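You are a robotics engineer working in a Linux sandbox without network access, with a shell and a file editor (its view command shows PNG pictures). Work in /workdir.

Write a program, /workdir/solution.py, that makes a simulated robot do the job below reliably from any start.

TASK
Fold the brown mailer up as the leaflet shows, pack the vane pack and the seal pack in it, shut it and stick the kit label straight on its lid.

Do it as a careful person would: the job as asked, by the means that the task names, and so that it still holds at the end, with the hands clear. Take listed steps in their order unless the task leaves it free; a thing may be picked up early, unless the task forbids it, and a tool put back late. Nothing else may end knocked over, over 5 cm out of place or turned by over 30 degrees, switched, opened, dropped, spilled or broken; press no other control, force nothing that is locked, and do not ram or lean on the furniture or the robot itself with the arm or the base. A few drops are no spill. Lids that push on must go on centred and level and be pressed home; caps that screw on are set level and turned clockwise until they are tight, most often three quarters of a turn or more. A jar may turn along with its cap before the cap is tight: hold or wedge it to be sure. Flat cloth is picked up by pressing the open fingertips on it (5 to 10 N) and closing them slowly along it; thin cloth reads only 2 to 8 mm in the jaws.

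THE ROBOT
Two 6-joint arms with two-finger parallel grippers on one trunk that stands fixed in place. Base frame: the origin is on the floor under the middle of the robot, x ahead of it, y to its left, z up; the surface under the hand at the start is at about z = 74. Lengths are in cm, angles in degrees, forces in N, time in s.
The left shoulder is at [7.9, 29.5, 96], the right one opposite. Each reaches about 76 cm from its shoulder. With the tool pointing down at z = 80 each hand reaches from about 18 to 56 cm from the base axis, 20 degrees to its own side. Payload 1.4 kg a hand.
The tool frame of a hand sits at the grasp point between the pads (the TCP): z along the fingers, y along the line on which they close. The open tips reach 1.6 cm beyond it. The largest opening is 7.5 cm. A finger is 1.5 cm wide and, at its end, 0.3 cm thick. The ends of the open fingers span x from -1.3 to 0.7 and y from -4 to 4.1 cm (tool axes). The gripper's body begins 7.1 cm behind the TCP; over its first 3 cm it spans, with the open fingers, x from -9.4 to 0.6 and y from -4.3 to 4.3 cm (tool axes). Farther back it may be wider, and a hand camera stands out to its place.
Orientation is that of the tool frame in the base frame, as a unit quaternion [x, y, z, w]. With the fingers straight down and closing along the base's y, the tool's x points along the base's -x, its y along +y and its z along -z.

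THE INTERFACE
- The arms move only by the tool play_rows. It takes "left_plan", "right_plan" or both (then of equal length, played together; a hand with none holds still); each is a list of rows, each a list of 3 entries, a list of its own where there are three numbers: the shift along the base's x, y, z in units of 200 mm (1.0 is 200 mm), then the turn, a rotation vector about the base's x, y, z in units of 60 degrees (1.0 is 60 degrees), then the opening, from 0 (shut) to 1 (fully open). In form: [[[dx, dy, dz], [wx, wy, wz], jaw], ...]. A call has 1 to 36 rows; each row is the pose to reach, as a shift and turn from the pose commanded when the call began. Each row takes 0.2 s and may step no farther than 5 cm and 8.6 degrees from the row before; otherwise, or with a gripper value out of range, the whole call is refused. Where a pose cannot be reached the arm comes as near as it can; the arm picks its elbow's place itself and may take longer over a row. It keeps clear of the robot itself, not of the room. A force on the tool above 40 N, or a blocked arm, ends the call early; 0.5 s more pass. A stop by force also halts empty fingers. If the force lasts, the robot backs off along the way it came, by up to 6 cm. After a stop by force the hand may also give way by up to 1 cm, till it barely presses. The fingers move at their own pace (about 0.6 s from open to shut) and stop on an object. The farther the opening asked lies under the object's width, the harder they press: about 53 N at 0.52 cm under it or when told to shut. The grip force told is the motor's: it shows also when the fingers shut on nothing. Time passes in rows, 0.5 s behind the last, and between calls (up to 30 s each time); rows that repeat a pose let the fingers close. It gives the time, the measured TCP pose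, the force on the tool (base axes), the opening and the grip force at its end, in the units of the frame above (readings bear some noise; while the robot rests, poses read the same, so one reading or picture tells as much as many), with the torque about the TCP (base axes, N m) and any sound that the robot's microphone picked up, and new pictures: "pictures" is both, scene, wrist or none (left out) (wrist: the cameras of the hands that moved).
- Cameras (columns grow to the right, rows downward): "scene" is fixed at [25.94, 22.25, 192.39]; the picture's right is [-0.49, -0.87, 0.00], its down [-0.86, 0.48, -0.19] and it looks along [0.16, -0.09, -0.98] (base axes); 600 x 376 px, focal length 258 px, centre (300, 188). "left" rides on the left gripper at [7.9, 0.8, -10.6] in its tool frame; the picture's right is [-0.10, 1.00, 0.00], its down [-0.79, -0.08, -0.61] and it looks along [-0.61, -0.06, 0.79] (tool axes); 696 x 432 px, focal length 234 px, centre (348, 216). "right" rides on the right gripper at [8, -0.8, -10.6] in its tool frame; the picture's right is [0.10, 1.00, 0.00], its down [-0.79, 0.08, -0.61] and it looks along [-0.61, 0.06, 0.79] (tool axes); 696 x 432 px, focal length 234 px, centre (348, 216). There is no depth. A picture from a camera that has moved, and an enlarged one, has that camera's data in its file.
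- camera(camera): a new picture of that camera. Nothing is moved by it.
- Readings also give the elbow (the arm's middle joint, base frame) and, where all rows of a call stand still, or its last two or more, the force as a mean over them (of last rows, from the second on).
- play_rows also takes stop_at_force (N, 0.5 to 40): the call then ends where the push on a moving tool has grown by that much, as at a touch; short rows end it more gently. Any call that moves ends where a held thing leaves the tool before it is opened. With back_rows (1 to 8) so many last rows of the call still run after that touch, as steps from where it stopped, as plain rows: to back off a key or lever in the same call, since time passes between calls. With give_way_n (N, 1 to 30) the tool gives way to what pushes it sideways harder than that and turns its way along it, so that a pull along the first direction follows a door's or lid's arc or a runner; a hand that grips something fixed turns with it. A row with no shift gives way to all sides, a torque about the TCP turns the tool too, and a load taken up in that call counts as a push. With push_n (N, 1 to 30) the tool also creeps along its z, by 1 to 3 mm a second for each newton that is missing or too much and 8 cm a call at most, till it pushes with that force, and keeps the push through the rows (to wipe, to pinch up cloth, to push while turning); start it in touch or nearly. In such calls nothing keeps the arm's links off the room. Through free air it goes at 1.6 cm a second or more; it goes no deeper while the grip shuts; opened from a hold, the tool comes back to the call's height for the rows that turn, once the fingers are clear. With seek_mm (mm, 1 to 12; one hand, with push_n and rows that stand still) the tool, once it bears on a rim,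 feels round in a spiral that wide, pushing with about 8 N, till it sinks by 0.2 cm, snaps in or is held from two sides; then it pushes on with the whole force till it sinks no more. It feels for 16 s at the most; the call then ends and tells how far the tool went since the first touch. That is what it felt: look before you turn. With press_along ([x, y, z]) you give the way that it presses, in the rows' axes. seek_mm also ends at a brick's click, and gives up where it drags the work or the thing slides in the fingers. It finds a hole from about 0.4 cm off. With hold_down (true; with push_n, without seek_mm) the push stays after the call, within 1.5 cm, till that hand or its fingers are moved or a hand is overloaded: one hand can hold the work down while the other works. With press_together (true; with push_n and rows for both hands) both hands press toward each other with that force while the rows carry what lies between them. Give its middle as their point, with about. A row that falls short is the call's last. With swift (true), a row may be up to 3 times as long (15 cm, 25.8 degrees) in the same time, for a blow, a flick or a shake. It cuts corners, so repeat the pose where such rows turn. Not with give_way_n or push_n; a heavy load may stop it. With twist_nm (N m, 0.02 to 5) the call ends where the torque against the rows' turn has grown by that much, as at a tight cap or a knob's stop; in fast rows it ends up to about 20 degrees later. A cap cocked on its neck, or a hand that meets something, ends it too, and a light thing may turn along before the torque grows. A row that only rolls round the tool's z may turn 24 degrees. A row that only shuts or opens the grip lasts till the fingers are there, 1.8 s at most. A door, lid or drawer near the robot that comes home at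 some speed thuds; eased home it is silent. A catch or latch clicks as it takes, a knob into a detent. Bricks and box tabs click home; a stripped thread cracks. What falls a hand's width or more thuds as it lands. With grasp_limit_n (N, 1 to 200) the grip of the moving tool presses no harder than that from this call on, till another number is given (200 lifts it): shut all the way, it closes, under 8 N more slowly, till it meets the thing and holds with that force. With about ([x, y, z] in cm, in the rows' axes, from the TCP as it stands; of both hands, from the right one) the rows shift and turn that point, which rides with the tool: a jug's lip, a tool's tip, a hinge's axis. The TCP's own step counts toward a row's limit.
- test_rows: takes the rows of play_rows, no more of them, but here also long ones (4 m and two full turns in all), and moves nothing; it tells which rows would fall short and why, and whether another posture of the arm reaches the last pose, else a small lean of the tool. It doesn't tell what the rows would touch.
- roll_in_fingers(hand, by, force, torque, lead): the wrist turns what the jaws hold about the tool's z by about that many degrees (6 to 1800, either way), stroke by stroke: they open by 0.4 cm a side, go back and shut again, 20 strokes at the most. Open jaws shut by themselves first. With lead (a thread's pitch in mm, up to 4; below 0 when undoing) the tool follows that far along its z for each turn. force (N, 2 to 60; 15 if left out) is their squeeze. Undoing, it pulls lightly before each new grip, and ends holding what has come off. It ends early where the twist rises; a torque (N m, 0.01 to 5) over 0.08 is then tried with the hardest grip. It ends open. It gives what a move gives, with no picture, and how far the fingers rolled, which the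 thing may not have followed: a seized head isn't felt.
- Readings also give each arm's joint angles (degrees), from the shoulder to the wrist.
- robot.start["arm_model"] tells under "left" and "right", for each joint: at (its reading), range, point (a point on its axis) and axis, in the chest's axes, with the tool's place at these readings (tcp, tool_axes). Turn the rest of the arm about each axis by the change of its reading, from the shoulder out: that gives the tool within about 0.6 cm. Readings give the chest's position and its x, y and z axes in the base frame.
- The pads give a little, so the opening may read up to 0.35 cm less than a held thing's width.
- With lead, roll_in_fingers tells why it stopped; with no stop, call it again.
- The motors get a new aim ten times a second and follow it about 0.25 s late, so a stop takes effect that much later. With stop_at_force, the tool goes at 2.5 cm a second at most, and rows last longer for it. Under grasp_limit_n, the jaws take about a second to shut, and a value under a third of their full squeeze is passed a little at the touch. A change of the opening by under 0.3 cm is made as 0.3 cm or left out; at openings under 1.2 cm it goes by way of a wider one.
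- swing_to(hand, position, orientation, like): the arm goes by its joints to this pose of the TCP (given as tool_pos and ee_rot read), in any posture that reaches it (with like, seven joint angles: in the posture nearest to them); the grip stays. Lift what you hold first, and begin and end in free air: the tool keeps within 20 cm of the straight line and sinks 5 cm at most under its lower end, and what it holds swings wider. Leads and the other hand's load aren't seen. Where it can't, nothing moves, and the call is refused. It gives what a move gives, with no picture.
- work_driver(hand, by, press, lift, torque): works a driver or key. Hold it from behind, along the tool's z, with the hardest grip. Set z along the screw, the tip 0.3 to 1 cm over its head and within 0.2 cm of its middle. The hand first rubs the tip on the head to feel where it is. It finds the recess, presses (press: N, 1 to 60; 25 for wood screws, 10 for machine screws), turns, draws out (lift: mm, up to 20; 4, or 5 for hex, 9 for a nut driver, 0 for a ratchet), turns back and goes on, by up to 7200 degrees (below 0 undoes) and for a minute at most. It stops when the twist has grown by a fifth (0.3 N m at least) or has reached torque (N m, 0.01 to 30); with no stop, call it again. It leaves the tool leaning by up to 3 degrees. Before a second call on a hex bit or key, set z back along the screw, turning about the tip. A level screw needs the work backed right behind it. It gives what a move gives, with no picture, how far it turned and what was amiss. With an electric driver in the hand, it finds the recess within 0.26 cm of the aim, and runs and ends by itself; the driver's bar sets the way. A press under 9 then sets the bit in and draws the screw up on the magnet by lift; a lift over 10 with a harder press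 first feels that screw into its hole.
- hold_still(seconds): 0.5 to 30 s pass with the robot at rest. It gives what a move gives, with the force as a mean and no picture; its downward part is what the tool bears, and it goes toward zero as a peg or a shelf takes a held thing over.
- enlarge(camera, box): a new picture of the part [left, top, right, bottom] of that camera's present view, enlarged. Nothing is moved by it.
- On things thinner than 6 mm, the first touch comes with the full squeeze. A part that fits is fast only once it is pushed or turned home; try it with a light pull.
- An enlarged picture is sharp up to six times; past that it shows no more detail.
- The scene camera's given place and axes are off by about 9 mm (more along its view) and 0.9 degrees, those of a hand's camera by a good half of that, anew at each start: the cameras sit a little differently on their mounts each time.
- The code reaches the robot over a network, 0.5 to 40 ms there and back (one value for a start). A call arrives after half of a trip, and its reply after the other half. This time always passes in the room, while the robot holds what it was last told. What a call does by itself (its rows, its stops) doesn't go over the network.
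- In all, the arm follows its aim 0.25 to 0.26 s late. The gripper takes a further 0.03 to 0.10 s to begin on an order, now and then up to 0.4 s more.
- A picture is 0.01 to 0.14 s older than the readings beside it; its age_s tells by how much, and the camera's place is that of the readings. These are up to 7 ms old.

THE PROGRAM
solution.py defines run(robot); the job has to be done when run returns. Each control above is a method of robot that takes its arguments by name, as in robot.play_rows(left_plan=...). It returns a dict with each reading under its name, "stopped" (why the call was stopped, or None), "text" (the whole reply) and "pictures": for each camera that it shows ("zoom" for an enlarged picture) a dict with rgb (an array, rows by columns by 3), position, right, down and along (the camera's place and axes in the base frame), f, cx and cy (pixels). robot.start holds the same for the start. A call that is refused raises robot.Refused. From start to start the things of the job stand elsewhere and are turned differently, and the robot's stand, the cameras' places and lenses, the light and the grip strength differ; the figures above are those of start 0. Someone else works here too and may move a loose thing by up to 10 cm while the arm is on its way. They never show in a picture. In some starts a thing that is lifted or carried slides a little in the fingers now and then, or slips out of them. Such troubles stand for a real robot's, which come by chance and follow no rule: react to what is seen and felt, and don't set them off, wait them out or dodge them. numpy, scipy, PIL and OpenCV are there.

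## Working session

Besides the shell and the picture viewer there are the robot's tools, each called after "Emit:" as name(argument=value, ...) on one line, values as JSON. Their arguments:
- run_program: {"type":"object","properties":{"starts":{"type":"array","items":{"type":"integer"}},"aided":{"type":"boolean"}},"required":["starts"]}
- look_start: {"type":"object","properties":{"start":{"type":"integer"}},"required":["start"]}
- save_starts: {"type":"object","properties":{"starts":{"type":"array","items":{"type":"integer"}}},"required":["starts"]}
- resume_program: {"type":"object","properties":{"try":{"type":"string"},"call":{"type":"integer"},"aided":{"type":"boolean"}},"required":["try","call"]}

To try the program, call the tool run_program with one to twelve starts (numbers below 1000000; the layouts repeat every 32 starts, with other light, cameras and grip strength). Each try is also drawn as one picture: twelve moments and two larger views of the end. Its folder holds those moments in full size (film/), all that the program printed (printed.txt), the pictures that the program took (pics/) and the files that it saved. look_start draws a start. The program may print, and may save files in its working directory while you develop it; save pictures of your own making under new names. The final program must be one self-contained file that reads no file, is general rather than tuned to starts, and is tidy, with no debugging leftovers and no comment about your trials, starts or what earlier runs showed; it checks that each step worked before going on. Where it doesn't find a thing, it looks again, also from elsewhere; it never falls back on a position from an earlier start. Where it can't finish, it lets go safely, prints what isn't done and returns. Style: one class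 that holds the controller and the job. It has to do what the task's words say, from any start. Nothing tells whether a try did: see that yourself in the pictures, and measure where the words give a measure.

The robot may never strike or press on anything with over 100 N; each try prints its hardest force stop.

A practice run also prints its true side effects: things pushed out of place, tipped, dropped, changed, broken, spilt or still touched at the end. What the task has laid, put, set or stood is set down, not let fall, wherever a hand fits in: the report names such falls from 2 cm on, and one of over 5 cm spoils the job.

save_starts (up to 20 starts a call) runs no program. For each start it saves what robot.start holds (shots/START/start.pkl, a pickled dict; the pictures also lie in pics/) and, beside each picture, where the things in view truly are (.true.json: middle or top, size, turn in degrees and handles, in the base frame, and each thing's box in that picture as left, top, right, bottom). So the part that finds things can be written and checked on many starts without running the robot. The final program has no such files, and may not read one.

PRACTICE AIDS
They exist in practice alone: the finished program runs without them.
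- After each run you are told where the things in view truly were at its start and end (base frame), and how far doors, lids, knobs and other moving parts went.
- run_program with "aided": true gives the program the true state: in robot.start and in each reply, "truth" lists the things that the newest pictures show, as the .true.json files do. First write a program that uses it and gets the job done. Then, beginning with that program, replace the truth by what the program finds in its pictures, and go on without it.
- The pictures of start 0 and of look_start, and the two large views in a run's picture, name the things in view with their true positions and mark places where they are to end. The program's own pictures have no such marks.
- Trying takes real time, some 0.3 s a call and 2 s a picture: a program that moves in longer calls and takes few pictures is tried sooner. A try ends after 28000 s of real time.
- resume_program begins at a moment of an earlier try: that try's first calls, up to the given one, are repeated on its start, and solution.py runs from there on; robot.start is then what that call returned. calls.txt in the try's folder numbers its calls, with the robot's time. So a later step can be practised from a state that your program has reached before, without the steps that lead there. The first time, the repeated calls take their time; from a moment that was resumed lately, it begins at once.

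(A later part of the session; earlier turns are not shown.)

```bash
cd /workdir; cat src/c_vision.py src/d_things.py
```

```text
    # ------------------------------------------------------------------ cameras

    def picture(self, camera, around=None, width=60.0):
        """A new picture; with `around`, an enlarged one of the scene that spans `width` cm about that point."""
        if camera in HANDS:
            self.wait(0.5)
        if around is None:
            return self.prepared(camera, self.robot.camera(camera=camera)['pictures'][camera])
        picture = self.overview = self.overview or self.picture('scene')
        size = np.array(picture['rgb'].shape[1::-1])
        (middle,), (depth,) = self.project(picture, [around])
        half = size / 2 * np.clip(picture['f'] * width / depth / size[1], 1 / 6, 1)
        middle = np.clip(middle, half, size - half)
        reply = self.robot.enlarge(camera=camera, box=[int(round(v)) for v in (*middle - half, *middle + half)])
        return self.prepared(camera, reply['pictures']['zoom'])

    def prepared(self, camera, picture):
        """The picture with what the fits need: its source, the hand's reading, and how brown it is."""
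        colour = cv2.GaussianBlur(picture['rgb'].astype(np.float32), (0, 0), 0.8)
        return dict(picture, camera=camera, colour=colour, light=colour.mean(2),
                    brown=colour[..., 0] - self.table_tint * colour[..., 2],
                    hand=self.read_pose(camera) if camera in HANDS else None)

    def camera_pose(self, picture):
        """The corrected place and axes (right, down, along) of the camera that took a picture."""
        place = np.array(picture['position'], float)
        axes = np.column_stack([picture['right'], picture['down'], picture['along']])
        error = self.model[picture['camera']][-6:]
        if picture['hand']:
            hand, (read_point, read_axes) = picture['camera'], picture['hand']
            point, true_axes = self.true_pose(hand, self.inverse(hand, read_point, read_axes))
            place, axes = point + true_axes @ read_axes.T @ (place - read_point), true_axes @ read_axes.T @ axes
        return place + axes @ error[:3], axes @ turn(*error[3:] + self.model.get(picture.get('tilt'), 0))

    def project(self, picture, points, camera=None):
        """The pixels and depths of points."""
        place, axes = camera or self.camera_pose(picture)
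        local = (np.asarray(points, float) - place) @ axes
        depth = local[..., 2]
        return local[..., :2] / np.maximum(depth, 0.5)[..., None] * picture['f'] + (picture['cx'], picture['cy']), depth

    @staticmethod
    def sample(image, pixels):
        return map_coordinates(image, [pixels[..., 1] - 0.5, pixels[..., 0] - 0.5], order=1, mode='nearest')

    def top_view(self, picture, corner, size, scale, height=0.0):
        """The picture laid on a plane: rows run along x and columns along y, `scale` to the cm.

        `height` is that of a level plane over the table, or a function of x and y.
        """
        x, y = np.meshgrid(*(corner[i] + np.arange(int(size[i] * scale)) / scale for i in (0, 1)), indexing='ij')
        z = height(x, y) if callable(height) else np.full_like(x, height)
        pixels, depth = self.project(picture, np.stack([x, y, TABLE + z], -1))
        pixels = np.where(depth[..., None] > 1, pixels - 0.5, -9).astype(np.float32)
        return cv2.remap(picture['colour'], pixels[..., 0], pixels[..., 1], cv2.INTER_LINEAR)

    # ------------------------------------------------------------------ the model of the mailer

    @staticmethod
    def edge_samples():
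        """Points along the edges of all panels, with the edges' directions and the panels' numbers."""
        points, directions, owners = [], [], []
        for number, panel in enumerate(PANELS.values()):
            corners = np.array([(x, y, 0.0) for x, y in panel.outline])
            for start, end in zip(corners, np.roll(corners, -1, 0)):
                length = np.linalg.norm(end - start)
                for along in np.arange(0.4, length - 0.3, 0.6):
                    points.append(start + (end - start) * along / length)
                    directions.append((end - start) / length)
                    owners.append(number)
        return np.array(points), np.array(directions), np.array(owners)

    @staticmethod
    def surface_samples():
        """Points all over the panels, with the panels' numbers."""
        grid = np.stack(np.meshgrid(np.arange(-23.2, 23.3, 1.16), np.arange(-12.4, 30.4, 1.18)), -1).reshape(-1, 2)
        samples = [(x, y, CARD / 2, number) for number, panel in enumerate(PANELS.values()) for x, y in grid
                   if cv2.pointPolygonTest(np.float32(panel.outline), (x, y), False) >= 0]
        return np.array(samples)[:, :3], np.array(samples)[:, 3].astype(int)

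    def panel_frames(self):
        """For each panel the rotation and the shift that take it from the flat blank to its place."""
        frames = {}
        for name, panel in PANELS.items():
            if panel.parent is None:
                frames[name] = self.box_frame()[::-1]
                continue
            axes, shift = frames[panel.parent]
            fold = turn(*self.model[name][0] * np.array([panel.outward[1], -panel.outward[0], 0]))
            crease = np.array([*panel.crease, CARD / 2])
            frames[name] = axes @ fold, shift + axes @ (crease - fold @ crease)
        return np.array([frame[0] for frame in frames.values()]), np.array([frame[1] for frame in frames.values()])

    @staticmethod
    def placed(frames, points, owners):
        return np.einsum('nij,nj->ni', frames[0][owners], points) + frames[1][owners]

    def faces(self):
        """Points round both faces of each panel, in the base frame."""
        axes, shifts = self.panel_frames()
        return (RIMS @ axes.transpose(0, 2, 1) + shifts[:, None]).reshape(-1, *RIMS.shape[2:])

    def silhouette(self, picture, camera=None):
        """The part of a picture that the model covers."""
        mask = np.zeros(picture['light'].shape, np.uint8)
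        pixels, depths = self.project(picture, self.faces(), camera)
        for rim, ahead in zip(np.round((pixels - 0.5) * 8).astype(np.int32), depths > 1):
            if ahead.any():
                cv2.fillPoly(mask, [rim[ahead]], 1, shift=3)
        return mask

    def outline_matches(self, picture, reach):
        """Points of the model's silhouette, each with the nearest edge from brown to not brown within `reach` cm."""
        points, directions, owners = self.edges
        frames, camera, mask = self.panel_frames(), self.camera_pose(picture), self.silhouette(picture)
        under, over, ahead = (self.project(picture, self.placed(frames, points + shift, owners), camera)
                              for shift in (0, CARD * UP, 0.05 * directions))
        normal = (ahead[0] - under[0])[:, ::-1] * (1, -1)
        normal /= np.linalg.norm(normal, axis=1, keepdims=True) + 1e-9
        middle, thick = (under[0] + over[0]) / 2, ((over[0] - under[0]) * normal).sum(1)
        probe = normal * (2.5 + np.abs(thick) / 2)[:, None]
        outward = self.sample(mask, middle - probe).astype(int) - self.sample(mask, middle + probe)
        size = np.array(mask.shape[::-1])
        keep = (outward != 0) & (under[1] > 2) & (middle > 4).all(1) & (middle < size - 4).all(1)
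        upper = (thick * outward > 0)[keep, None]
        normal, depth = (normal * outward[:, None])[keep], under[1][keep]
        pixels = np.where(upper, over[0][keep], under[0][keep])
        scale = picture['f'] / depth
        steps = np.linspace(-1, 1, 41) * np.clip(reach * scale, 2.5, 60)[:, None]
        line = pixels[:, None] + steps[..., None] * normal[:, None]
        gap = normal[:, None] * np.maximum(1.5, steps[:, -1:] / 12)[..., None]
        inside, outside = self.sample(picture['brown'], line - gap), self.sample(picture['brown'], line + gap)
        light = self.sample(picture['light'], line + 2 * gap)
        drop = (inside - outside) * (outside < 0.6 * inside) * (light > 0.3 * np.median(picture['light']))
        best = (drop * (1 - 0.4 * np.linspace(-1, 1, 41) ** 2)).argmax(1)
        peak = drop[np.arange(len(best)), best]
        weight = np.maximum(drop - 0.6 * peak[:, None], 0) * (np.abs(np.arange(41) - best[:, None]) < 12) + 1e-9
        offset = (weight * steps).sum(1) / weight.sum(1)
        found = peak > 9
        return dict(points=(points[keep] + upper * CARD * UP)[found], owners=owners[keep][found],
                    seen=(pixels + offset[:, None] * normal)[found], normal=normal[found], scale=scale[found])

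    def fit(self, pictures, free, reaches):
        """Adjust the parts of the model named in `free`, each with its spread, to the outlines in the pictures."""
        spread = np.concatenate([np.broadcast_to(value, self.model[name].shape) for name, value in free.items()])
        prior = np.concatenate([self.model[name] for name in free])
        cuts = np.cumsum([len(self.model[name]) for name in free])[:-1]

        def misses(change):
            self.model.update(zip(free, np.split(prior + change * spread, cuts)))
            frames = self.panel_frames()
            return np.concatenate([
                ((self.project(picture, self.placed(frames, match['points'], match['owners']))[0] - match['seen'])
                 * match['normal']).sum(1) / match['scale'] for picture, match in zip(pictures, matches)])

        change = np.zeros(len(prior))
        for reach in reaches:
            matches = [self.outline_matches(picture, reach) for picture in pictures]
            miss = misses(change)
            slopes = np.column_stack([misses(change + nudge) - miss for nudge in 1e-3 * np.eye(len(prior))]) / 1e-3
            step = np.zeros(len(prior))
            for tolerance in reach * np.array([0.6, 0.4, 0.3, 0.2, 0.2, 0.2]):
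                weight = (1 + ((miss + slopes @ step) / tolerance) ** 2) ** -1.5 / (0.25 + 0.3 * reach) ** 2
                step = -np.linalg.solve(slopes.T @ (slopes * weight[:, None]) + np.eye(len(prior)),
                                        slopes.T @ (weight * miss) + change)
            change += step
            misses(change)

    def search_box(self, picture, yaws):
        """Put the model, folded as it is, where it covers the brown of a scene picture best; return the share."""
        corner, size = np.array([-10, -70]), (110, 140)
        votes = self.votes(self.top_view(picture, corner, size, 1))
        camera, (x, y, _) = self.camera_pose(picture)[0], self.model['box']
        results = []
        for yaw in yaws:
            self.model['box'] = np.array([x, y, yaw])
            mask = np.zeros((73, 73), np.uint8)
            for corners in self.faces():
                shadow = camera + (corners - camera) * (camera[2] - TABLE) / (camera[2] - corners[:, 2:])
                cv2.fillPoly(mask, [np.round((shadow[:, 1::-1] - (y, x) + 36) * 8).astype(np.int32)], 1, shift=3)
            template = 2.0 * mask - cv2.dilate(mask, np.ones((5, 5), np.uint8))
            scores = cv2.matchTemplate(np.pad(votes, 36), template.astype(np.float32), cv2.TM_CCORR)
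            best = np.unravel_index(scores.argmax(), scores.shape)
            results.append((scores.max() / np.abs(template).sum(), *(corner + best), yaw))
        share, *box = max(results)
        self.model['box'] = np.array(box, float)
        return share

    def find_blank(self):
        """Find the flat blank, and return a scene picture of it."""
        picture = self.picture('scene')
        view = self.top_view(picture, (24, -50), (44, 110), 1).reshape(-1, 3)
        view = view[view.mean(1) > np.median(view.mean(1))]
        self.table_tint = float(np.median(view[:, 0] / view[:, 2]))
        shares = (self.search_box(self.picture(camera), range(-180, 180, 4)) for camera in ('scene', *HANDS))
        self.check(any(share > 0.45 for share in shares), 'the blank is not to be seen')
        picture = self.picture('scene', self.box_frame()[0] + self.box_frame()[1] @ (0, 7, 0), 62)
        self.fit([picture], {'box': (3, 3, 5)}, (2.5, 1.2, 0.6))
        return picture

    def calibrate(self):
        """Estimate the errors of both arms and all cameras from pictures of the blank; return whether it lay still."""
        arm = np.r_[1, 1.5, 2, 4, 2, 2, [0.7] * 3, [0.4] * 3, [0.4] * 3]
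        free = {'box': 3, 'scene': np.r_[0.6, 0.6, 1.0, [0.6] * 3], 'left': arm, 'right': arm}
        self.model.update(box=np.array([40.0, 0, 0]), scene=np.zeros(6), left=np.zeros(15), right=np.zeros(15))
        pictures = [self.find_blank()]
        middle = self.box_frame()[0] + self.box_frame()[1] @ (0, 5, 0)
        x, y = np.clip(middle[:2], (34, -6), (40, 6))
        for ahead, aside, height, roll, lean in ((-6, 17, 24, -25, (0, 0)), (-3, 13, 14, -85, (0, 0)),
                                                 (0, 12, 13, 0, (0, 40)), (4, 13, 13, -20, (-30, 10)),
                                                 (-2, 13, 14, 45, (0, 0)), (-2, 20, 13, -60, (5, -15))):
            self.travel(**{hand: self.pose((x + ahead, y + side * aside, TABLE + height),
                                           tool_axes(side * roll, (lean[0], side * lean[1])), 1.0)
                           for hand, side in SIDE.items()})
            pictures += [self.picture(hand) for hand in HANDS]
            if len(pictures) == 3:
                self.fit(pictures, free, (5, 4, 3, 2, 1, 0.5))
        self.fit(pictures, free, (2, 1.2, 0.8, 0.5, 0.3))
        self.park()
        self.fit(pictures[:1], {'box': (2, 2, 5)}, (1.0, 0.5))
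        before = self.model['box']
        self.locate(self.picture('scene', middle, 62))
        return np.linalg.norm((self.model['box'] - before) * (1, 1, 0.3)) < 0.6

    def votes(self, colour):
        """1 where an image is brown, -1 where it is clearly not, and 0 where it is too dark to tell."""
        light = colour.mean(2)
        brown = colour[..., 0] - self.table_tint * colour[..., 2] > 0.16 * light + 3
        return np.where(brown, 1, -1.0 * (light > 0.5 * np.median(light))).astype(np.float32)

    def pixels_per_cm(self, picture):
        return picture['f'] / np.linalg.norm(self.camera_pose(picture)[0] - self.box_frame()[0] - 5 * UP)

    def judge(self, pictures):
        """A function that tells how many cm2 more of brown than of other things the model covers in the pictures."""
        views = []
        for picture in pictures:
            votes, scale = self.votes(picture['colour']), self.pixels_per_cm(picture)
            doubt = np.ones((2 * round((0.7 if picture['hand'] else 0.3) * scale) + 1,) * 2, np.uint8)
            sure = cv2.erode(votes, doubt) == cv2.dilate(votes, doubt)
            views.append((picture, self.camera_pose(picture), votes * sure / np.float32(scale ** 2)))
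        return lambda: sum(cv2.mean(votes, mask)[0] * cv2.countNonZero(mask) for votes, mask in
                           ((votes, self.silhouette(picture, camera)) for picture, camera, votes in views))

    def search_panels(self, agreement):
        """Turn the loose panel that explains the pictures clearly better at another angle; return whether one does."""
        options = [(agreement() + 4, '', 0)]
        for name in (name for name, spread in self.spread.items() if spread > 1):
            old = self.angle(name)
            for angle in (angle for angle in range(-50, 131, 10) if abs(angle - old) > 7):
                self.model[name][0] = angle
                if self.faces()[..., 2].min() > TABLE - 0.7:
                    options.append((agreement() - 0.06 * abs(angle - old), name, angle))
            self.model[name][0] = old
        _, name, angle = max(options)
        if name:
            print('scan', name, self.angle(name).round(), angle, round(max(options)[0] - options[0][0], 1))  # debug
            self.creased(name, angle)
        return bool(name)

    def locate(self, picture):
        """Fit the box's place to a scene picture, also if it is far from where it should be."""
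        agreement, options = self.judge([picture]), []
        for bonus in (8, 0):
            if not bonus:
                self.search_box(picture, self.model['box'][2] + np.arange(-48, 49, 4))
            self.fit([picture], {'box': (2, 2, 5)}, (2.5, 1.2, 0.6))
            options.append((agreement() + bonus, *self.model['box']))
        self.model['box'] = np.array(max(options)[1:])

    def look(self):
        """Park the hands, and find from above and from both sides where the mailer is and how it is folded."""
        if self.rehearsal is not None:
            return
        self.park()
        middle = self.box_frame()[0]
        pictures = [self.picture('scene', middle, 66)]
        pictures += [dict(self.picture(hand), tilt=hand + ' parked') for hand in HANDS]
        if self.adrift:
            self.sent = {hand: self.forward(hand, self.read_posture(hand) + self.slack[hand])[:2] for hand in HANDS}
            self.adrift = False
        free = {'box': (2, 2, 5), 'left parked': 0.4, 'right parked': 0.4}
        for rounds_left in range(5, -1, -1):
            self.locate(pictures[0])
            self.fit(pictures, self.spread | free, (1.5, 1.0, 0.5, 0.3))
            if not rounds_left or not self.search_panels(self.judge(pictures)):
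                break
        self.last_look = middle, (self.votes(pictures[0]['colour']) > 0) | self.silhouette(pictures[0])
        self.pictures = pictures  # debug

    def has_moved(self):
        """Whether brown shows where there was none at the last look; each look is compared only once."""
        if self.rehearsal is not None or not self.last_look:
            return False
        (middle, brown), self.last_look = self.last_look, None
        picture = self.picture('scene', middle, 66)
        scale = self.pixels_per_cm(picture)
        stray = (self.votes(picture['colour']) > 0) & (distance_transform_edt(brown == 0) > 0.6 * scale)
        stray = cv2.morphologyEx(stray.astype(np.uint8), cv2.MORPH_OPEN, np.ones((3, 3), np.uint8))
        print('stray', round(stray.sum() / scale ** 2, 1))  # debug
        return stray.sum() > 8 * scale ** 2

    def approach(self, **ends):
        """Travel to poses at the mailer, and make sure that it is still where it was."""
        self.travel(**ends)
        self.check(not self.has_moved(), 'the mailer has been moved')

    # ------------------------------------------------------------------ the other things

    def find_rectangle(self, picture, around, span, size, shade):
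        """The (x, y, yaw) of the rectangle whose four edges show best in a `shade` of the picture, and how well.

        `size` is its length, width and height over the table; `span` is the side of the square searched.
        """
        middle, yaws = np.array(around[:2], float), np.arange(0, 180, 5)
        for scale, side in ((2.5, span + size[0]), (10, 1.3 * size[0] + 2)):
            corner = middle - side / 2
            view = shade(self.top_view(picture, corner, (side, side), scale, size[2]))
            view = cv2.morphologyEx(view, cv2.MORPH_CLOSE, np.ones((2 * int(0.25 * scale) + 3,) * 2, np.uint8))
            view = cv2.GaussianBlur(view, (0, 0), max(0.8, 0.12 * scale))
            slopes = np.stack(np.gradient(view), -1) * scale
            slopes /= np.hypot(np.linalg.norm(slopes, axis=2, keepdims=True), 0.25)
            half = int(0.7 * size[0] * scale)
            results = []
            for yaw in yaws:
                edges = []
                for quarter in range(4):
                    normal, along = polar(yaw + 90 * quarter), polar(yaw + 90 * quarter + 90)
                    ends = [half + scale * (normal * size[quarter % 2] / 2 + along * end * size[1 - quarter % 2])
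                            for end in (-0.42, 0.42)]
                    line = np.zeros((2 * half + 1,) * 2, np.uint8)
                    cv2.line(line, *(np.round(end[::-1] * 16).astype(int) for end in ends), 255, 1, cv2.LINE_AA, 4)
                    inward = -slopes @ normal - 0.5 * np.abs(slopes @ along)
                    edges.append(cv2.filter2D(inward, -1, line / line.sum()))
                scores = (np.min(edges, 0) + np.mean(edges, 0)) / 2
                best = np.unravel_index(scores.argmax(), scores.shape)
                results.append((scores.max(), *(corner + np.array(best) / scale), yaw))
            score, x, y, yaw = max(results)
            middle, yaws = np.array([x, y]), yaw + np.arange(-5, 5.1, 0.5)
        return np.array([x, y, yaw]), score

    @staticmethod
    def whiteness(view):
        return np.log(view[..., 0] + 20)

    @staticmethod
    def blueness(view):
        return np.clip((view[..., 2] - view[..., 0]) / 150, 0.1, None)

    def light_beyond(self, picture, place):
        """How light it is beyond the end of the label that lies ahead: the feeder there is darker than the table."""
        patch = np.array([(x, y, LABEL[2]) for x in (6.5, 7.5, 8.5) for y in range(-4, 5)])
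        points = (*place[:2], TABLE) + patch @ turn(z=place[2]).T
        return np.percentile(self.sample(picture['light'], self.project(picture, points)[0]), 75)

    def spot(self, name, picture, around, span):
        """Note where a pack or the label lies, if it shows in the picture; return whether it does."""
        shade = self.blueness if name == 'vane pack' else self.whiteness
        place, score = self.find_rectangle(picture, around, span, PACKS.get(name, LABEL), shade)
        if score < 0.5:
            return False
        if name == 'label':
            ahead, behind = (self.light_beyond(picture, place + (0, 0, flip)) for flip in (0, 180))
            print('ends', ahead, behind)  # debug
            if min(ahead, behind) > 0.75 * max(ahead, behind):
                return False
            place[2] = wrap(place[2] + 180 * (behind < ahead))
        self.things[name] = place
        self.map_room()
        return True

    def find(self, name):
        """Find a pack or the label: from above, and if need be with a hand's camera from several places."""
        hand = 'right' if name == 'label' else 'left'
        side = SIDE[hand]
        middle = np.array([44, 28 * side, TABLE])
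        if self.spot(name, self.picture('scene', middle, 76), middle, 66):
            return
        for x, y, roll in ((27, 22, 20), (29, 46, -20), (40, 28, 0), (30, 34, 60)):
            self.travel(**{hand: self.pose((x, y * side, TABLE + 22), tool_axes(roll * side, (-10, 0)), 1.0)})
            if any(self.spot(name, picture, middle, 66)
                   for picture in (self.picture('scene', middle, 76), self.picture(hand))):
                return
        raise RuntimeError(f'the {name} is not to be seen')

    def find_backdrop(self):
        """Mark what stands along the back of the table: all that lies behind the first edge seen there."""
        picture = self.picture('scene')
        masked = dict(picture, colour=self.silhouette(picture).astype(np.float32))
        view, known = (self.top_view(source, ROOM_CORNER, ROOM_SIZE, 1) for source in (picture, masked))
        edges = np.linalg.norm(np.gradient(view, axis=0), axis=2) > 0.07 * np.median(view)
        cells = np.moveaxis(np.indices(ROOM_SIZE[:2]), 0, -1) + ROOM_CORNER[:2]
        edges &= (distance_transform_edt(known < 0.5) > 2.5) & (cells[..., 0] > 56)
        for name, place in self.things.items():
            middle = place[:2] + polar(place[2], 3.3 * (name == 'label'))
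            edges &= np.linalg.norm(cells - middle, axis=2) > (7 if name in PACKS else 13)
        edges = cv2.morphologyEx(edges.astype(np.uint8), cv2.MORPH_OPEN, np.ones((1, 3), np.uint8))
        self.backdrop = (np.cumsum(edges, 0) > 0) & (np.abs(cells[..., 1]) < 45)
        self.map_room()

    def map_room(self):
        """Work out, for each cubic centimetre over the table, how far it is from all but the mailer."""
        cells = np.moveaxis(np.indices(ROOM_SIZE), 0, -1) + (*ROOM_CORNER[:2], 0)
        x, y, z = np.moveaxis(cells, -1, 0)
        trunk = (np.abs(y) <= 42) & (((x <= 7) & (z <= 25)) | ((x <= 17) & (z >= 6) & (z <= 17)))
        taken = self.backdrop[..., None] | trunk
        for name, place in self.things.items():
            local = (cells - (*place[:2], 0)) @ turn(z=place[2])
            blocks = [(0, PACKS[name])] if name in PACKS else [(0, LABEL), (3.3, FEEDER)]
            for ahead, size in blocks:
                taken |= (np.abs(local - (ahead, 0, 0)) <= np.array(size) * (0.5, 0.5, 1) + 0.3).all(-1)
        self.room = distance_transform_edt(~taken) - distance_transform_edt(taken)

    def room_at(self, points):
        return map_coordinates(self.room, np.moveaxis(points - ROOM_CORNER, -1, 0), order=1, mode='nearest')

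    def survey(self):
        """Find all things on the table."""
        self.park()
        self.check(any(self.calibrate() for _ in range(4)), 'the blank does not lie still')
        for name in (*PACKS, 'label'):
            self.find(name)
        self.find_backdrop()

    def forget(self, name):
        """Take a thing off the map of the room, and return where it lay."""
        place = self.things.pop(name)
        self.map_room()
        return place
```

```bash
cd /workdir; ls; grep -rhoE "out of reach.{0,220}" tries/*/calls.txt runs/*/calls.txt 2>/dev/null | sort | uniq -c | sort -rn | head; cat src/harness.py; cat s.sh v.sh
```

```text
dev
dump.py
ed.py
geo.py
lint.py
m.png
m.sh
mk.py
mk.sh
mont.py
ms.sh
o.sh
pics
runs
s.sh
shots
solution.py
src
start0
v.sh

# ---- development harness
import sys,pickle,base64,traceback,time
from PIL import Image
np.set_printoptions(precision=2,suppress=True,linewidth=200)
class Refused(Exception): pass
sys.modules['__main__'].__dict__.setdefault('Refused',Refused)
class Proxy:
    def __init__(s,r):
        s._r=r; s.start=r.start; s.Refused=r.Refused; s.n=0; s.truth={}; s.log=[]; s.note(r.start)
    def note(s,r):
        for l in r['text'].split('\n'):
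            if not l.startswith(('clock','left_','right_','chest','left joints allow','right joints allow','taken','truth','stops so far')) and 'it has an f' not in l and l.strip(): print('   >>',l[:300])
        if r.get('truth'):
            s.seen=[t['name'].replace('brown mailer ','') for t in r['truth']]
            s.truth.update(zip(s.seen,r['truth']))
    def __getattr__(s,k):
        f=getattr(s._r,k)
        def g(**a):
            r=f(**a); s.n+=1; s.note(r); return r
        return g
TN={'front':'front wall','back':'back wall','lid':'lid','flap':'tuck flap'}
for _s in HANDS:
    TN.update({_s+' front ear':_s+' front ear',_s+' back ear':_s+' back ear',_s+' wing':_s+' lid wing',_s+' outer':_s+' outer wall',_s+' top':_s+' wall top',_s+' inner':_s+' inner wall'})
def short(n): return n if ' ' not in n else ''.join(w[0] for w in n.split())
def angles(j,names=None):
    r=j.robot
    if not r.truth: return ''
    t=r.truth['brown mailer']
    return ' '.join(f"{short(n)}={r.truth[TN[n]]['now']:.0f}"+('' if TN[n] in r.seen else '?') for n in (names or TN) if TN[n] in r.truth and (names or abs(r.truth[TN[n]]['now'])>1 and not(j.spread.get(n,9)<.5 and abs(r.truth[TN[n]]['now']-90)<7)))+f" box {t['centre'][:2]} {t['yaw']} tilt {t['tilt']}"
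def show(j,tag='',hands=(),cam='scene',names=None):
    if cam: j.robot.camera(camera=cam)
    print(f"{j.readings['clock']:.0f} #{j.robot.n} {tag}",angles(j,names),*[f"{h[0]} {j.in_box(j.fingertip(h))} want {j.in_box(j.goal[h].point+1.6*j.goal[h].axes[:,2])} F {np.array(j.readings[h+'_contact_force'])@j.box_frame()[1]} w {j.opening(h)}" for h in hands])
def overlay(j,pic,name):
    o=pic['rgb'].copy()
    for c in j.faces()[1::2]:
        rim=np.concatenate([np.linspace(a,b,8) for a,b in zip(c,np.roll(c,-1,0))]); u,d=j.project(pic,rim)
        if (d>1).sum()>1: cv2.polylines(o,[np.round((u[d>1]-.5)*8).astype(np.int32)],True,(255,0,0),1,cv2.LINE_AA,3)
    Image.fromarray(o).save(name)
def checkpoint(j,name):
    j.readings=j.robot.hold_still(seconds=0.5)
    st={k:v for k,v in j.__dict__.items() if k not in('robot','readings','edges','room','surface','troubles','overview') and not callable(v)}
    for k in('goal',): st[k]={h:tuple(p) for h,p in st[k].items()}
    pickle.dump((st,j.robot.n,j.robot.truth),open(f'ck_{name}.pkl','wb')); print(f'CHECKPOINT {name} call {j.robot.n} clock {j.readings["clock"]}')
def run(robot):
    sys.stdout=open('out.txt','w',buffering=1); t0=time.time()
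    p=Proxy(robot); j=MailerJob(p); j.note=lambda t,*h,**k: j.rehearsal is None and show(j,t,h,**k)
    if STATE:
        st,p.n,tr=pickle.loads(base64.b64decode(STATE)); st['model']=j.model|st['model']; st.pop('troubles',0); p.truth=tr|p.truth; p.seen=[]; j.__dict__.update(st); j.goal={h:Pose(*v) for h,v in j.goal.items()}; j.map_room()
    try: experiment(j)
    except Exception: e=sys.exc_info(); print('EXC',repr(e[1])[:200],[(f.name,f.lineno) for f in traceback.extract_tb(e[2])][1:])
    print('real',round(time.time()-t0),'cpu',round(time.process_time()))
def draw_balls(j,name,pic,hands=HANDS):
    o=cv2.resize(pic['rgb'],None,fx=1.5,fy=1.5,interpolation=cv2.INTER_CUBIC)
    for h in hands:
        c,r=j.balls(h,Pose(*j.true_pose(h,j.read_posture(h)),j.opening(h)/7.5,None)); u,d=j.project(pic,c)
        for a,b,e in zip(u,d,r):
            if b>3: cv2.circle(o,(int(a[0]*1.5),int(a[1]*1.5)),int(1.5*e*pic['f']/b),(255,0,0),1,cv2.LINE_AA)
    Image.fromarray(o).save(name)
def view_pose(j,hand,eye,target):
    eye,target=(j.box_frame()[0]+j.box_frame()[1]@v for v in(eye,target))
    al=(target-eye)/np.linalg.norm(target-eye); s=SIDE[hand]
    C=np.column_stack([(-.1*s,1,0),(-.79,-.08*s,-.61),(-.61,-.06*s,.79)]); u,_,v=np.linalg.svd(C); C=u@v
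    r=np.cross(al,UP+(1e-3,0,0)); r/=np.linalg.norm(r); card=KDTree(j.card_points()); o=[]
    for a in range(0,360,15):
        R=turn(*a*al)@np.column_stack([r,np.cross(al,r),al])@C.T
        p=Pose(eye-R@(7.9,.8*s,-10.6),R,1.0,np.zeros(3)); c,rr=j.balls(hand,p)
        o.append((min(j.ease(hand,p),(card.query(c)[0]-rr).min(),(c[:,2]-rr).min()-TABLE,j.gap((c,rr),j.balls(OTHER[hand],j.goal[OTHER[hand]]))-4,5)-.002*abs(wrap(a)),a,p))
    e,a,p=max(o,key=lambda t:t[0]); print('view ease',round(e,1),'spin',a); return p
#!/bin/bash
# summary of a run folder: steps, troubles
for d in runs/$1*/; do echo "$d $(tail -1 $d/out.txt)"; grep -E "^=====|^Trouble|^Not done|^EXC|^LOOK" $d/out.txt | sed -E 's/^===== (putting|raising|turning in|locking|packing|creasing|shutting|sticking) the /\n/; s/ clock / @/; s/^LOOK ([0-9]+).*/L\1/; s/^Trouble with [^:]*: /!/' | tr '\n' ' ' | sed -E 's/  +/ | /g' | cut -c1-${2:-1500}; echo; done
#!/bin/bash
# v.sh run_start from_pattern nlines [width]
grep -v "^CHECKPOINT\|^stray 0" runs/$1/out.txt | grep -A${3:-20} -m1 -- "$2" | sed -E "s/ tilt 0//; s/  +/ /g; s/\[ /[/g; s/ \]/]/g; s/; the commanded pose is now the measured one//; s/ (${5:-zzz})=[-0-9?\/]+//g" | cut -c1-${4:-200}
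```

```bash
cd /workdir; grep -hoE ">>.*out of reach.{0,220}" runs/1*/out.txt | sed -E 's/[0-9]+\.[0-9]/N/g' | sort | uniq -c | sort -rn | head -20; echo; grep -hoE ">>.*out of reach.{0,220}" runs/1[12]*/out.txt | head -20
```

```text
      3 >> right hand out of reach, approached as far as the arm can: row 7 (row 7: the arm would meet the robot's body; short by N cm and N degrees)
      1 >> right hand out of reach, approached as far as the arm can: row 3 (row 3: the arm would meet the robot's body; short by N cm and N degrees)

>> right hand out of reach, approached as far as the arm can: row 3 (row 3: the arm would meet the robot's body; short by 0.5 cm and 0.0 degrees)
>> right hand out of reach, approached as far as the arm can: row 7 (row 7: the arm would meet the robot's body; short by 0.7 cm and 0.0 degrees)
>> right hand out of reach, approached as far as the arm can: row 7 (row 7: the arm would meet the robot's body; short by 0.6 cm and 1.0 degrees)
>> right hand out of reach, approached as far as the arm can: row 7 (row 7: the arm would meet the robot's body; short by 1.3 cm and 2.0 degrees)
```

```bash
cd /workdir; for r in 122_start42 122_start47 122_start35 122_start34 117_start5 117_start14 114_start6 114_start7; do echo "== $r"; grep -E " (caught|pried|47) " runs/$r/out.txt | sed -E 's/ box \[[^]]*\] [-0-9.]+ tilt [0-9]+//; s/  +/ /g; s/\[ /[/g; s/ \]/]/g' | cut -c1-170; done
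```

```text
== 122_start42
249 #173 caught r [-2.6 -12.51 0.21] want [-2.6 -12.95 0.23] F [3.64 -6.04 -1.1] w 0.0
254 #176 pried front=8 r [-1.6 -6.92 4.81] want [-2.6 -11.04 4.86] F [-1.3 -0.39 0.6] w 0.0
263 #180 caught front=9 r [-2.76 -12.67 0.27] want [-2.6 -12.95 0.23] F [5.54 -6.65 -1.] w 0.0
268 #183 pried front=57 r [-2.72 -10.08 4.72] want [-2.6 -11.04 4.86] F [-1.77 -6.88 3.4] w 0.0
294 #198 caught front=29? l [-0.25 30.61 -0.03] want [-0. 30.7 0.23] F [1.22 11.39 1.3] w 0.0
299 #201 pried front=29? flap=44 l [-0.16 29.04 4.05] want [0. 28.99 4.36] F [-0.73 6.61 0.4] w 0.0
694 #378 caught front=90 back=92 flap=11? lfe=84 lbe=84 rfe=-37 rbe=-28? rw=-1 l [-23.36 -0.06 0.14] want [-23.6 -0. 0.23] F [-7.43 1.1 -1.] w 0.0
697 #380 47 front=90 back=92 flap=11? lfe=84 lbe=84 rfe=-37 rbe=-28? rw=-1? l [-19.52 0.03 6.2] want [-21.3 0. 6.66] F [0.44 2.16 -0.3] w 0.0
705 #385 caught front=90 back=92 flap=11? lfe=84 lbe=84 rfe=-37 rbe=-28? rw=-1 l [-23.35 0. 0.] want [-23.6 -0. 0.23] F [-10.63 -5.6 1.4] w 0.0
708 #387 47 front=90 back=91 flap=11? lfe=84 lbe=84 lo=14 lt=15 li=14 rfe=-37 rbe=-28? rw=-1? l [-21.48 0.21 6.21] want [-21.3 0. 6.66] F [-2.07 1.85 -1.2] w 0.0
952 #514 caught back=91 flap=11? rfe=88 rbe=88 r [23.24 -0.17 0.15] want [23.6 0. 0.23] F [7.84 -1.87 3.2] w 0.0
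956 #516 47 back=91? flap=11? rfe=88 rbe=88 ro=15 rt=14 ri=13 r [21.41 0.13 6.26] want [21.3 -0. 6.66] F [-0.27 5.3 -0.7] w 0.0
== 122_start47
422 #262 caught r [-2.35 -12.61 0.3] want [-2.6 -12.95 0.23] F [-0.44 -11.47 0.7] w 0.0
427 #265 pried front=2 r [-0.92 -5.38 5.18] want [-2.6 -11.04 4.86] F [-0.61 -0.01 0.3] w 0.0
436 #269 caught front=4 r [-2.47 -12.69 0.39] want [-2.6 -12.95 0.23] F [0.43 -11.21 -1.2] w 0.0
441 #272 pried front=49 r [-2.52 -10.6 4.78] want [-2.6 -11.04 4.86] F [-1.98 -8.6 2.2] w 0.0
467 #287 caught front=24? l [-0.34 30.15 0.02] want [0. 30.7 0.23] F [0.88 9.62 2.8] w 0.0
473 #290 pried front=24? flap=10 l [-0.31 25.92 3.61] want [0. 28.99 4.36] F [-0.53 0.11 -0.1] w 0.0
482 #294 caught front=24? flap=11 l [-0.46 30.3 0.03] want [0. 30.7 0.23] F [1.03 10.46 3.5] w 0.0
487 #297 pried front=24? flap=56 l [-0.31 28.19 3.97] want [0. 28.99 4.36] F [-0.84 5.13 0.1] w 0.0
820 #448 caught front=90 back=87 flap=15? lfe=88 lbe=86 lw=1? rfe=-23 rbe=-13 l [-23.11 -0.24 0.12] want [-23.6 0. 0.23] F [-6.78 -1.5 2.7] w 0.0
823 #450 47 front=90 back=87 flap=15? lfe=88 lbe=86 lw=1 rfe=-23 rbe=-13? l [-19.73 -0.14 6.28] want [-21.3 0. 6.66] F [1.4 0.04 -3.7] w 0.0
832 #455 caught front=90 back=87 flap=15? lfe=88 lbe=86 lw=1? rfe=-23 rbe=-13 l [-23.13 -0.44 0.16] want [-23.6 0. 0.23] F [-5.84 1.11 2.8] w 0.0
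835 #457 47 front=90 back=87 flap=15? lfe=88 lbe=86 lw=1 lo=15 lt=14 li=13 rfe=-23 rbe=-13? l [-21.35 -0.28 6.19] want [-21.3 0. 6.66] F [-3.62 0.03 -1.3] w 0.0
1094 #586 caught back=90 flap=15? lw=1 rfe=86 rbe=86 r [23.26 0.34 0.23] want [23.6 0. 0.23] F [2.83 4.72 -2.1] w 0.0
1097 #588 47 back=90? flap=15? lw=1? rfe=86 rbe=86 ro=16 rt=15 ri=14 r [21.23 0.5 6.59] want [21.3 0. 6.66] F [-2.7 4.65 -0.5] w 0.0
== 122_start35
194 #139 caught r [-2.8 -12.44 0.13] want [-2.6 -12.95 0.23] F [-2.14 -11.91 0.8] w 0.0
199 #142 pried front=5 r [-0.91 -6.06 4.86] want [-2.6 -11.04 4.86] F [-1.09 -0.19 1.] w 0.0
208 #146 caught front=5 r [-2.78 -12.56 0.14] want [-2.6 -12.95 0.23] F [-1.72 -12.18 -0.5] w 0.0
213 #149 pried front=50 r [-2.67 -10.51 4.59] want [-2.6 -11.04 4.86] F [-2.12 -7.3 2.5] w 0.0
239 #164 caught front=25? l [-0.41 30.31 -0.08] want [0. 30.7 0.23] F [2.06 10.6 -0.2] w 0.0
244 #167 pried front=25? flap=6 l [-0.17 25.96 3.71] want [0. 28.99 4.36] F [0.86 0.57 -0.3] w 0.0
253 #171 caught front=25? flap=6 l [-0.38 30.42 -0.07] want [0. 30.7 0.23] F [4.61 12.51 -0.7] w 0.0
258 #174 pried front=25? flap=51 l [-0.28 28.49 3.97] want [0. 28.99 4.36] F [0.49 6.36 0.5] w 0.0
587 #325 caught front=90 back=88 flap=13? lfe=87 lbe=82 rfe=-16 rbe=-14 l [-23.1 0.09 0.22] want [-23.6 -0. 0.23] F [-1.48 4.19 -2.] w 0.0
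591 #327 47 front=90 back=88 flap=13? lfe=87 lbe=82 rfe=-16 rbe=-14? l [-19.5 0.1 6.34] want [-21.3 -0. 6.66] F [1.01 0.92 -0.6] w 0.0
599 #332 caught front=90 back=88 flap=13? lfe=87 lbe=82 rfe=-16 rbe=-14 l [-23.08 -0.02 0.12] want [-23.6 -0. 0.23] F [-7.5 -1.71 1.2] w 0.0
602 #334 47 front=90 back=88 flap=13? lfe=87 lbe=82 rfe=-16 rbe=-14? l [-19.6 -0.01 6.49] want [-21.3 -0. 6.66] F [0. 0.51 -0.5] w 0.0
610 #339 caught front=90 back=88 flap=13? lfe=87 lbe=82 rfe=-16 rbe=-14 l [-23.07 -0.02 0.11] want [-23.6 -0. 0.23] F [-4.97 1.13 2.3] w 0.0
614 #341 47 front=90 back=88 flap=13? lfe=87 lbe=82 rfe=-16 rbe=-14? l [-19.58 0.02 6.33] want [-21.3 -0. 6.66] F [4.43 5.62 -1.3] w 0.0
622 #346 caught front=90 back=88 flap=13? lfe=87 lbe=82 rfe=-16 rbe=-14 l [-23.07 -0.1 0.21] want [-23.6 -0. 0.23] F [-6.62 -1.9 1.3] w 0.0
625 #348 47 front=90 back=88 flap=13? lfe=87 lbe=82 rfe=-16 rbe=-14? l [-19.53 0.36 6.21] want [-21.3 -0. 6.66] F [5.32 5.95 -1.8] w 0.0
633 #353 caught front=90 back=88 flap=13? lfe=87 lbe=82 rfe=-16 rbe=-14 l [-23.06 -0.17 0.09] want [-23.6 -0. 0.23] F [-11.23 -4.93 0.6] w 0.0
636 #355 47 front=90 back=88 flap=13? lfe=87 lbe=82 lo=14 lt=14 li=13 rfe=-16 rbe=-14? l [-21.36 -0.08 6.17] want [-21.3 -0. 6.66] F [-2.64 1.57 -0.2] w 0.0
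== 122_start34
229 #154 caught r [-2.53 -12.5 0.23] want [-2.6 -12.95 0.23] F [-3.01 -12.97 0.3] w 0.0
234 #157 pried front=6 r [-0.77 -5.94 5.12] want [-2.6 -11.04 4.86] F [-1.44 -0.65 1.] w 0.0
243 #161 caught front=7 r [-2.61 -12.67 0.38] want [-2.6 -12.95 0.23] F [-4.34 -11.79 -1.] w 0.0
248 #164 pried front=56 r [-2.54 -10.08 4.91] want [-2.6 -11.04 4.86] F [-1.47 -7.38 2.3] w 0.0
275 #179 caught front=28? l [-0.4 30.3 -0.01] want [0. 30.7 0.23] F [0.47 9.39 2.1] w 0.0
280 #182 pried front=28? flap=6 l [-0.27 26.3 3.53] want [0. 28.99 4.36] F [0.32 0.84 -0.2] w 0.0
289 #186 caught front=28? flap=6 l [-0.45 30.41 -0.] want [0. 30.7 0.23] F [-2.03 9.24 2.2] w 0.0
294 #189 pried front=28? flap=53 l [-0.29 28.39 4.12] want [0. 28.99 4.36] F [-0.16 5.61 0.8] w 0.0
594 #326 caught front=90 back=89 flap=13? lfe=88 lbe=87 rfe=-30 rbe=-18 l [-23.35 -0.14 0.11] want [-23.6 0. 0.23] F [-6.07 -0.4 4.2] w 0.0
597 #328 47 front=90 back=89 flap=13? lfe=88 lbe=87 rfe=-30 rbe=-18? l [-19.67 0.06 6.25] want [-21.3 0. 6.66] F [-0.37 -3.68 0.3] w 0.0
605 #333 caught front=90 back=89 flap=13? lfe=88 lbe=87 rfe=-30 rbe=-18 l [-23.33 -0.08 0.12] want [-23.6 0. 0.23] F [-7.06 -0.3 1.8] w 0.0
609 #335 47 front=90 back=89 flap=13? lfe=88 lbe=87 lo=15 lt=14 li=13 rfe=-30 rbe=-18? l [-21.48 0.19 6.24] want [-21.3 0. 6.66] F [-2.64 0.77 -1.1] w 0.0
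850 #462 caught back=90 flap=13? rfe=86 rbe=88 r [23.09 -0.31 0.26] want [23.6 0. 0.23] F [3.65 8.85 1.] w 0.0
853 #464 47 back=90 flap=13? rfe=86 rbe=88 ro=12 rt=14 ri=13 r [21.6 -0.21 5.89] want [21.3 -0. 6.66] F [2.83 4.32 1.] w 0.0
== 117_start5
307 #199 caught r [-2.8 -12.42 0.2] want [-2.6 -12.95 0.23] F [-6.59 -14.02 0.4] w 0.0
312 #202 pried front=7 r [-1.37 -6.63 4.79] want [-2.6 -11.04 4.86] F [-0.26 -0.62 0.2] w 0.0
321 #206 caught front=7 r [-2.98 -12.55 0.16] want [-2.6 -12.95 0.23] F [-2.31 -12.3 0.8] w 0.0
326 #209 pried front=52 r [-2.92 -10.4 4.56] want [-2.6 -11.04 4.86] F [-1.82 -8.05 2.3] w 0.0
352 #224 caught front=26? l [-0.29 30.15 -0.11] want [0. 30.7 0.23] F [0.76 7.48 8.4] w 0.0
358 #227 pried front=26? flap=40 l [-0.15 28.88 3.79] want [0. 28.99 4.36] F [-0.2 6.8 -0.7] w 0.0
667 #374 caught front=90 back=85 flap=13? lfe=90 lbe=87 rfe=-26 rbe=-13 l [-23.21 -0.36 0.07] want [-23.6 -0. 0.23] F [-3.37 2.73 2.7] w 0.0
670 #376 47 front=90 back=85 flap=13? lfe=90 lbe=87 lo=15 lt=13 li=12 rfe=-26 rbe=-13? l [-21.52 -0.15 6.01] want [-21.3 -0. 6.66] F [-3.95 -4.56 -0.3] w 0.0
893 #494 caught back=89 flap=13? rfe=84 rbe=86 r [23.18 -0.17 0.11] want [23.6 -0. 0.23] F [5.79 -1.73 3.2] w 0.0
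896 #496 47 back=89? flap=13? rfe=84 rbe=86 ro=14 rt=14 ri=13 r [21.34 0.08 5.97] want [21.3 0. 6.66] F [3.5 -0.12 0.1] w 0.0
== 117_start14
263 #169 caught r [-2.47 -12.48 0.14] want [-2.6 -12.95 0.23] F [4.4 -3.78 -1.3] w 0.0
268 #172 pried front=7 r [-0.83 -6.13 4.91] want [-2.6 -11.04 4.86] F [-0.5 -2.06 1.1] w 0.0
277 #176 caught front=8 r [-2.58 -12.61 0.22] want [-2.6 -12.95 0.23] F [-0.74 -10.63 1.1] w 0.0
282 #179 pried front=55 r [-2.62 -10.15 4.69] want [-2.6 -11.04 4.86] F [-1.65 -7.5 1.9] w 0.0
309 #194 caught front=28? l [-0.36 30.23 -0.2] want [-0. 30.7 0.23] F [2.72 10.02 0.8] w 0.0
314 #197 pried front=28? flap=11 l [-0.23 25.76 3.43] want [0. 28.99 4.36] F [-1.08 0.8 -1.] w 0.0
323 #201 caught front=28? flap=12 l [-0.34 30.4 -0.19] want [-0. 30.7 0.23] F [-6.25 9.23 3.4] w 0.0
328 #204 pried front=28? flap=61 l [-0.28 27.87 3.9] want [0. 28.99 4.36] F [-0.03 5.32 1.] w 0.0
643 #351 caught front=90 back=84 flap=16? lfe=93 lbe=83 rfe=-11 rbe=-12 l [-23.17 -0.43 -0.08] want [-23.6 0. 0.23] F [-6.15 1.35 -1.9] w 0.0
646 #353 47 front=90 back=84 flap=16? lfe=93 lbe=83 lo=14 lt=14 li=14 rfe=-11 rbe=-12? l [-21.33 -0.26 6.07] want [-21.3 0. 6.66] F [-3.35 -1.81 -1.9] w 0.0
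868 #468 caught back=89 flap=16? rfe=88 rbe=90 r [23.19 -0.14 0.08] want [23.6 -0. 0.23] F [6.42 -1.01 0.] w 0.0
872 #470 47 back=89? flap=16? rfe=88 rbe=90 ro=15 rt=14 ri=13 r [21.3 0. 6.33] want [21.3 -0. 6.66] F [1.93 2.99 -2.2] w 0.0
== 114_start6
272 #180 caught r [-2.65 -12.45 0.07] want [-2.6 -12.95 0.23] F [0.23 -10.72 0.2] w 0.0
278 #183 pried front=6 r [-0.86 -6.45 4.77] want [-2.6 -11.04 4.86] F [-2.02 -0.98 0.3] w 0.0
286 #187 caught front=7 r [-2.4 -12.57 0.23] want [-2.6 -12.95 0.23] F [-0.52 -11.29 0.8] w 0.0
292 #190 pried front=56 r [-2.33 -9.99 4.85] want [-2.6 -11.04 4.86] F [-0.35 -7.46 3.] w 0.0
317 #205 caught front=28? l [-0.19 30.33 0.01] want [0. 30.7 0.23] F [-0.65 9.88 2.9] w 0.0
322 #208 pried front=28? flap=11 l [-0.06 25.86 3.62] want [0. 28.99 4.36] F [0.68 0.26 -0.5] w 0.0
331 #212 caught front=28? flap=11 l [-0.46 30.47 0.02] want [0. 30.7 0.23] F [2.32 11.54 2.8] w 0.0
336 #215 pried front=28? flap=58 l [-0.39 28.12 4.01] want [0. 28.99 4.36] F [0.26 6.25 1.3] w 0.0
651 #358 caught front=90 back=90 flap=14? lfe=87 lbe=85 rfe=-17 rbe=-24 l [-23.2 -0.2 0.11] want [-23.6 0. 0.23] F [-6.1 -0.13 3.4] w 0.0
654 #360 47 front=90 back=90 flap=14? lfe=87 lbe=85 lo=15 lt=14 li=13 rfe=-17 rbe=-24? l [-21.39 0.03 6.2] want [-21.3 -0. 6.66] F [-1.13 7.5 -1.1] w 0.0
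871 #478 caught back=89 flap=14? rfe=90 rbe=90 rw=-1? r [23.24 -0.19 0.19] want [23.6 -0. 0.23] F [7.01 -0.67 -0.3] w 0.0
875 #480 47 back=89? flap=14? rfe=90 rbe=90 rw=-1 ro=14 rt=13 ri=12 r [21.52 0.19 6.] want [21.3 -0. 6.66] F [2.9 1.11 -0.5] w 0.0
== 114_start7
192 #135 caught r [-2.35 -12.44 0.24] want [-2.6 -12.95 0.23] F [5.23 -5.99 -1.7] w 0.0
197 #138 pried front=7 r [-0.95 -6.51 4.75] want [-2.6 -11.04 4.86] F [-0.16 -1.9 0.1] w 0.0
206 #142 caught front=8 r [-2.46 -12.58 0.34] want [-2.6 -12.95 0.23] F [0.1 -9.3 0.6] w 0.0
211 #145 pried front=53 r [-2.38 -10.37 4.61] want [-2.6 -11.04 4.86] F [-0.64 -7.52 1.5] w 0.0
238 #160 caught front=26? l [-0.52 30.49 -0.1] want [-0. 30.7 0.23] F [1.48 10.53 2.3] w 0.0
243 #163 pried front=26? flap=8 l [0.07 26. 3.67] want [0. 28.99 4.36] F [-0.81 0.28 -0.6] w 0.0
252 #167 caught front=26? flap=8 l [-0.43 30.62 -0.09] want [-0. 30.7 0.23] F [-1.83 10.76 1.9] w 0.0
257 #170 pried front=26? flap=56 l [-0.35 28.3 4.05] want [0. 28.99 4.36] F [-0.33 6.29 0.2] w 0.0
568 #313 caught front=90 back=88 flap=13? lfe=88 lbe=87 rfe=-18 rbe=-22 l [-23.3 -0.33 -0.03] want [-23.6 0. 0.23] F [-8.9 -6.57 4.2] w 0.0
571 #315 47 front=90 back=88 flap=13? lfe=88 lbe=87 lo=13 lt=15 li=14 rfe=-18 rbe=-22? l [-21.5 -0.05 6.02] want [-21.3 0. 6.66] F [-2.4 -0.16 -2.3] w 0.0
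785 #427 caught back=89 flap=13? rfe=88 rbe=93 rw=-1? r [23.2 -0.14 0.2] want [23.6 -0. 0.23] F [7.51 -2.91 0.2] w 0.0
788 #429 47 back=89? flap=13? rfe=88 rbe=93 rw=-1 r [19.66 -0.02 6.47] want [21.3 -0. 6.66] F [-0.99 2.02 -0.2] w 0.0
797 #434 caught back=89 flap=13? rfe=88 rbe=93 rw=-1? r [23.14 -0.03 0.24] want [23.6 -0. 0.23] F [6.26 0.69 1.] w 0.0
800 #436 47 back=89? flap=13? rfe=88 rbe=93 rw=-1 r [19.69 0.33 6.58] want [21.3 -0. 6.66] F [-1.36 1.68 0.] w 0.0
808 #441 caught back=89 flap=13? rfe=88 rbe=93 rw=-1? r [23.21 -0.33 0.17] want [23.6 -0. 0.23] F [7.91 -1.86 1.] w 0.0
811 #443 47 back=89? flap=13? rfe=88 rbe=93 rw=-1 ro=16 rt=14 ri=13 r [21.3 -0.2 6.33] want [21.3 -0. 6.66] F [2.39 1.23 -0.1] w 0.0
```

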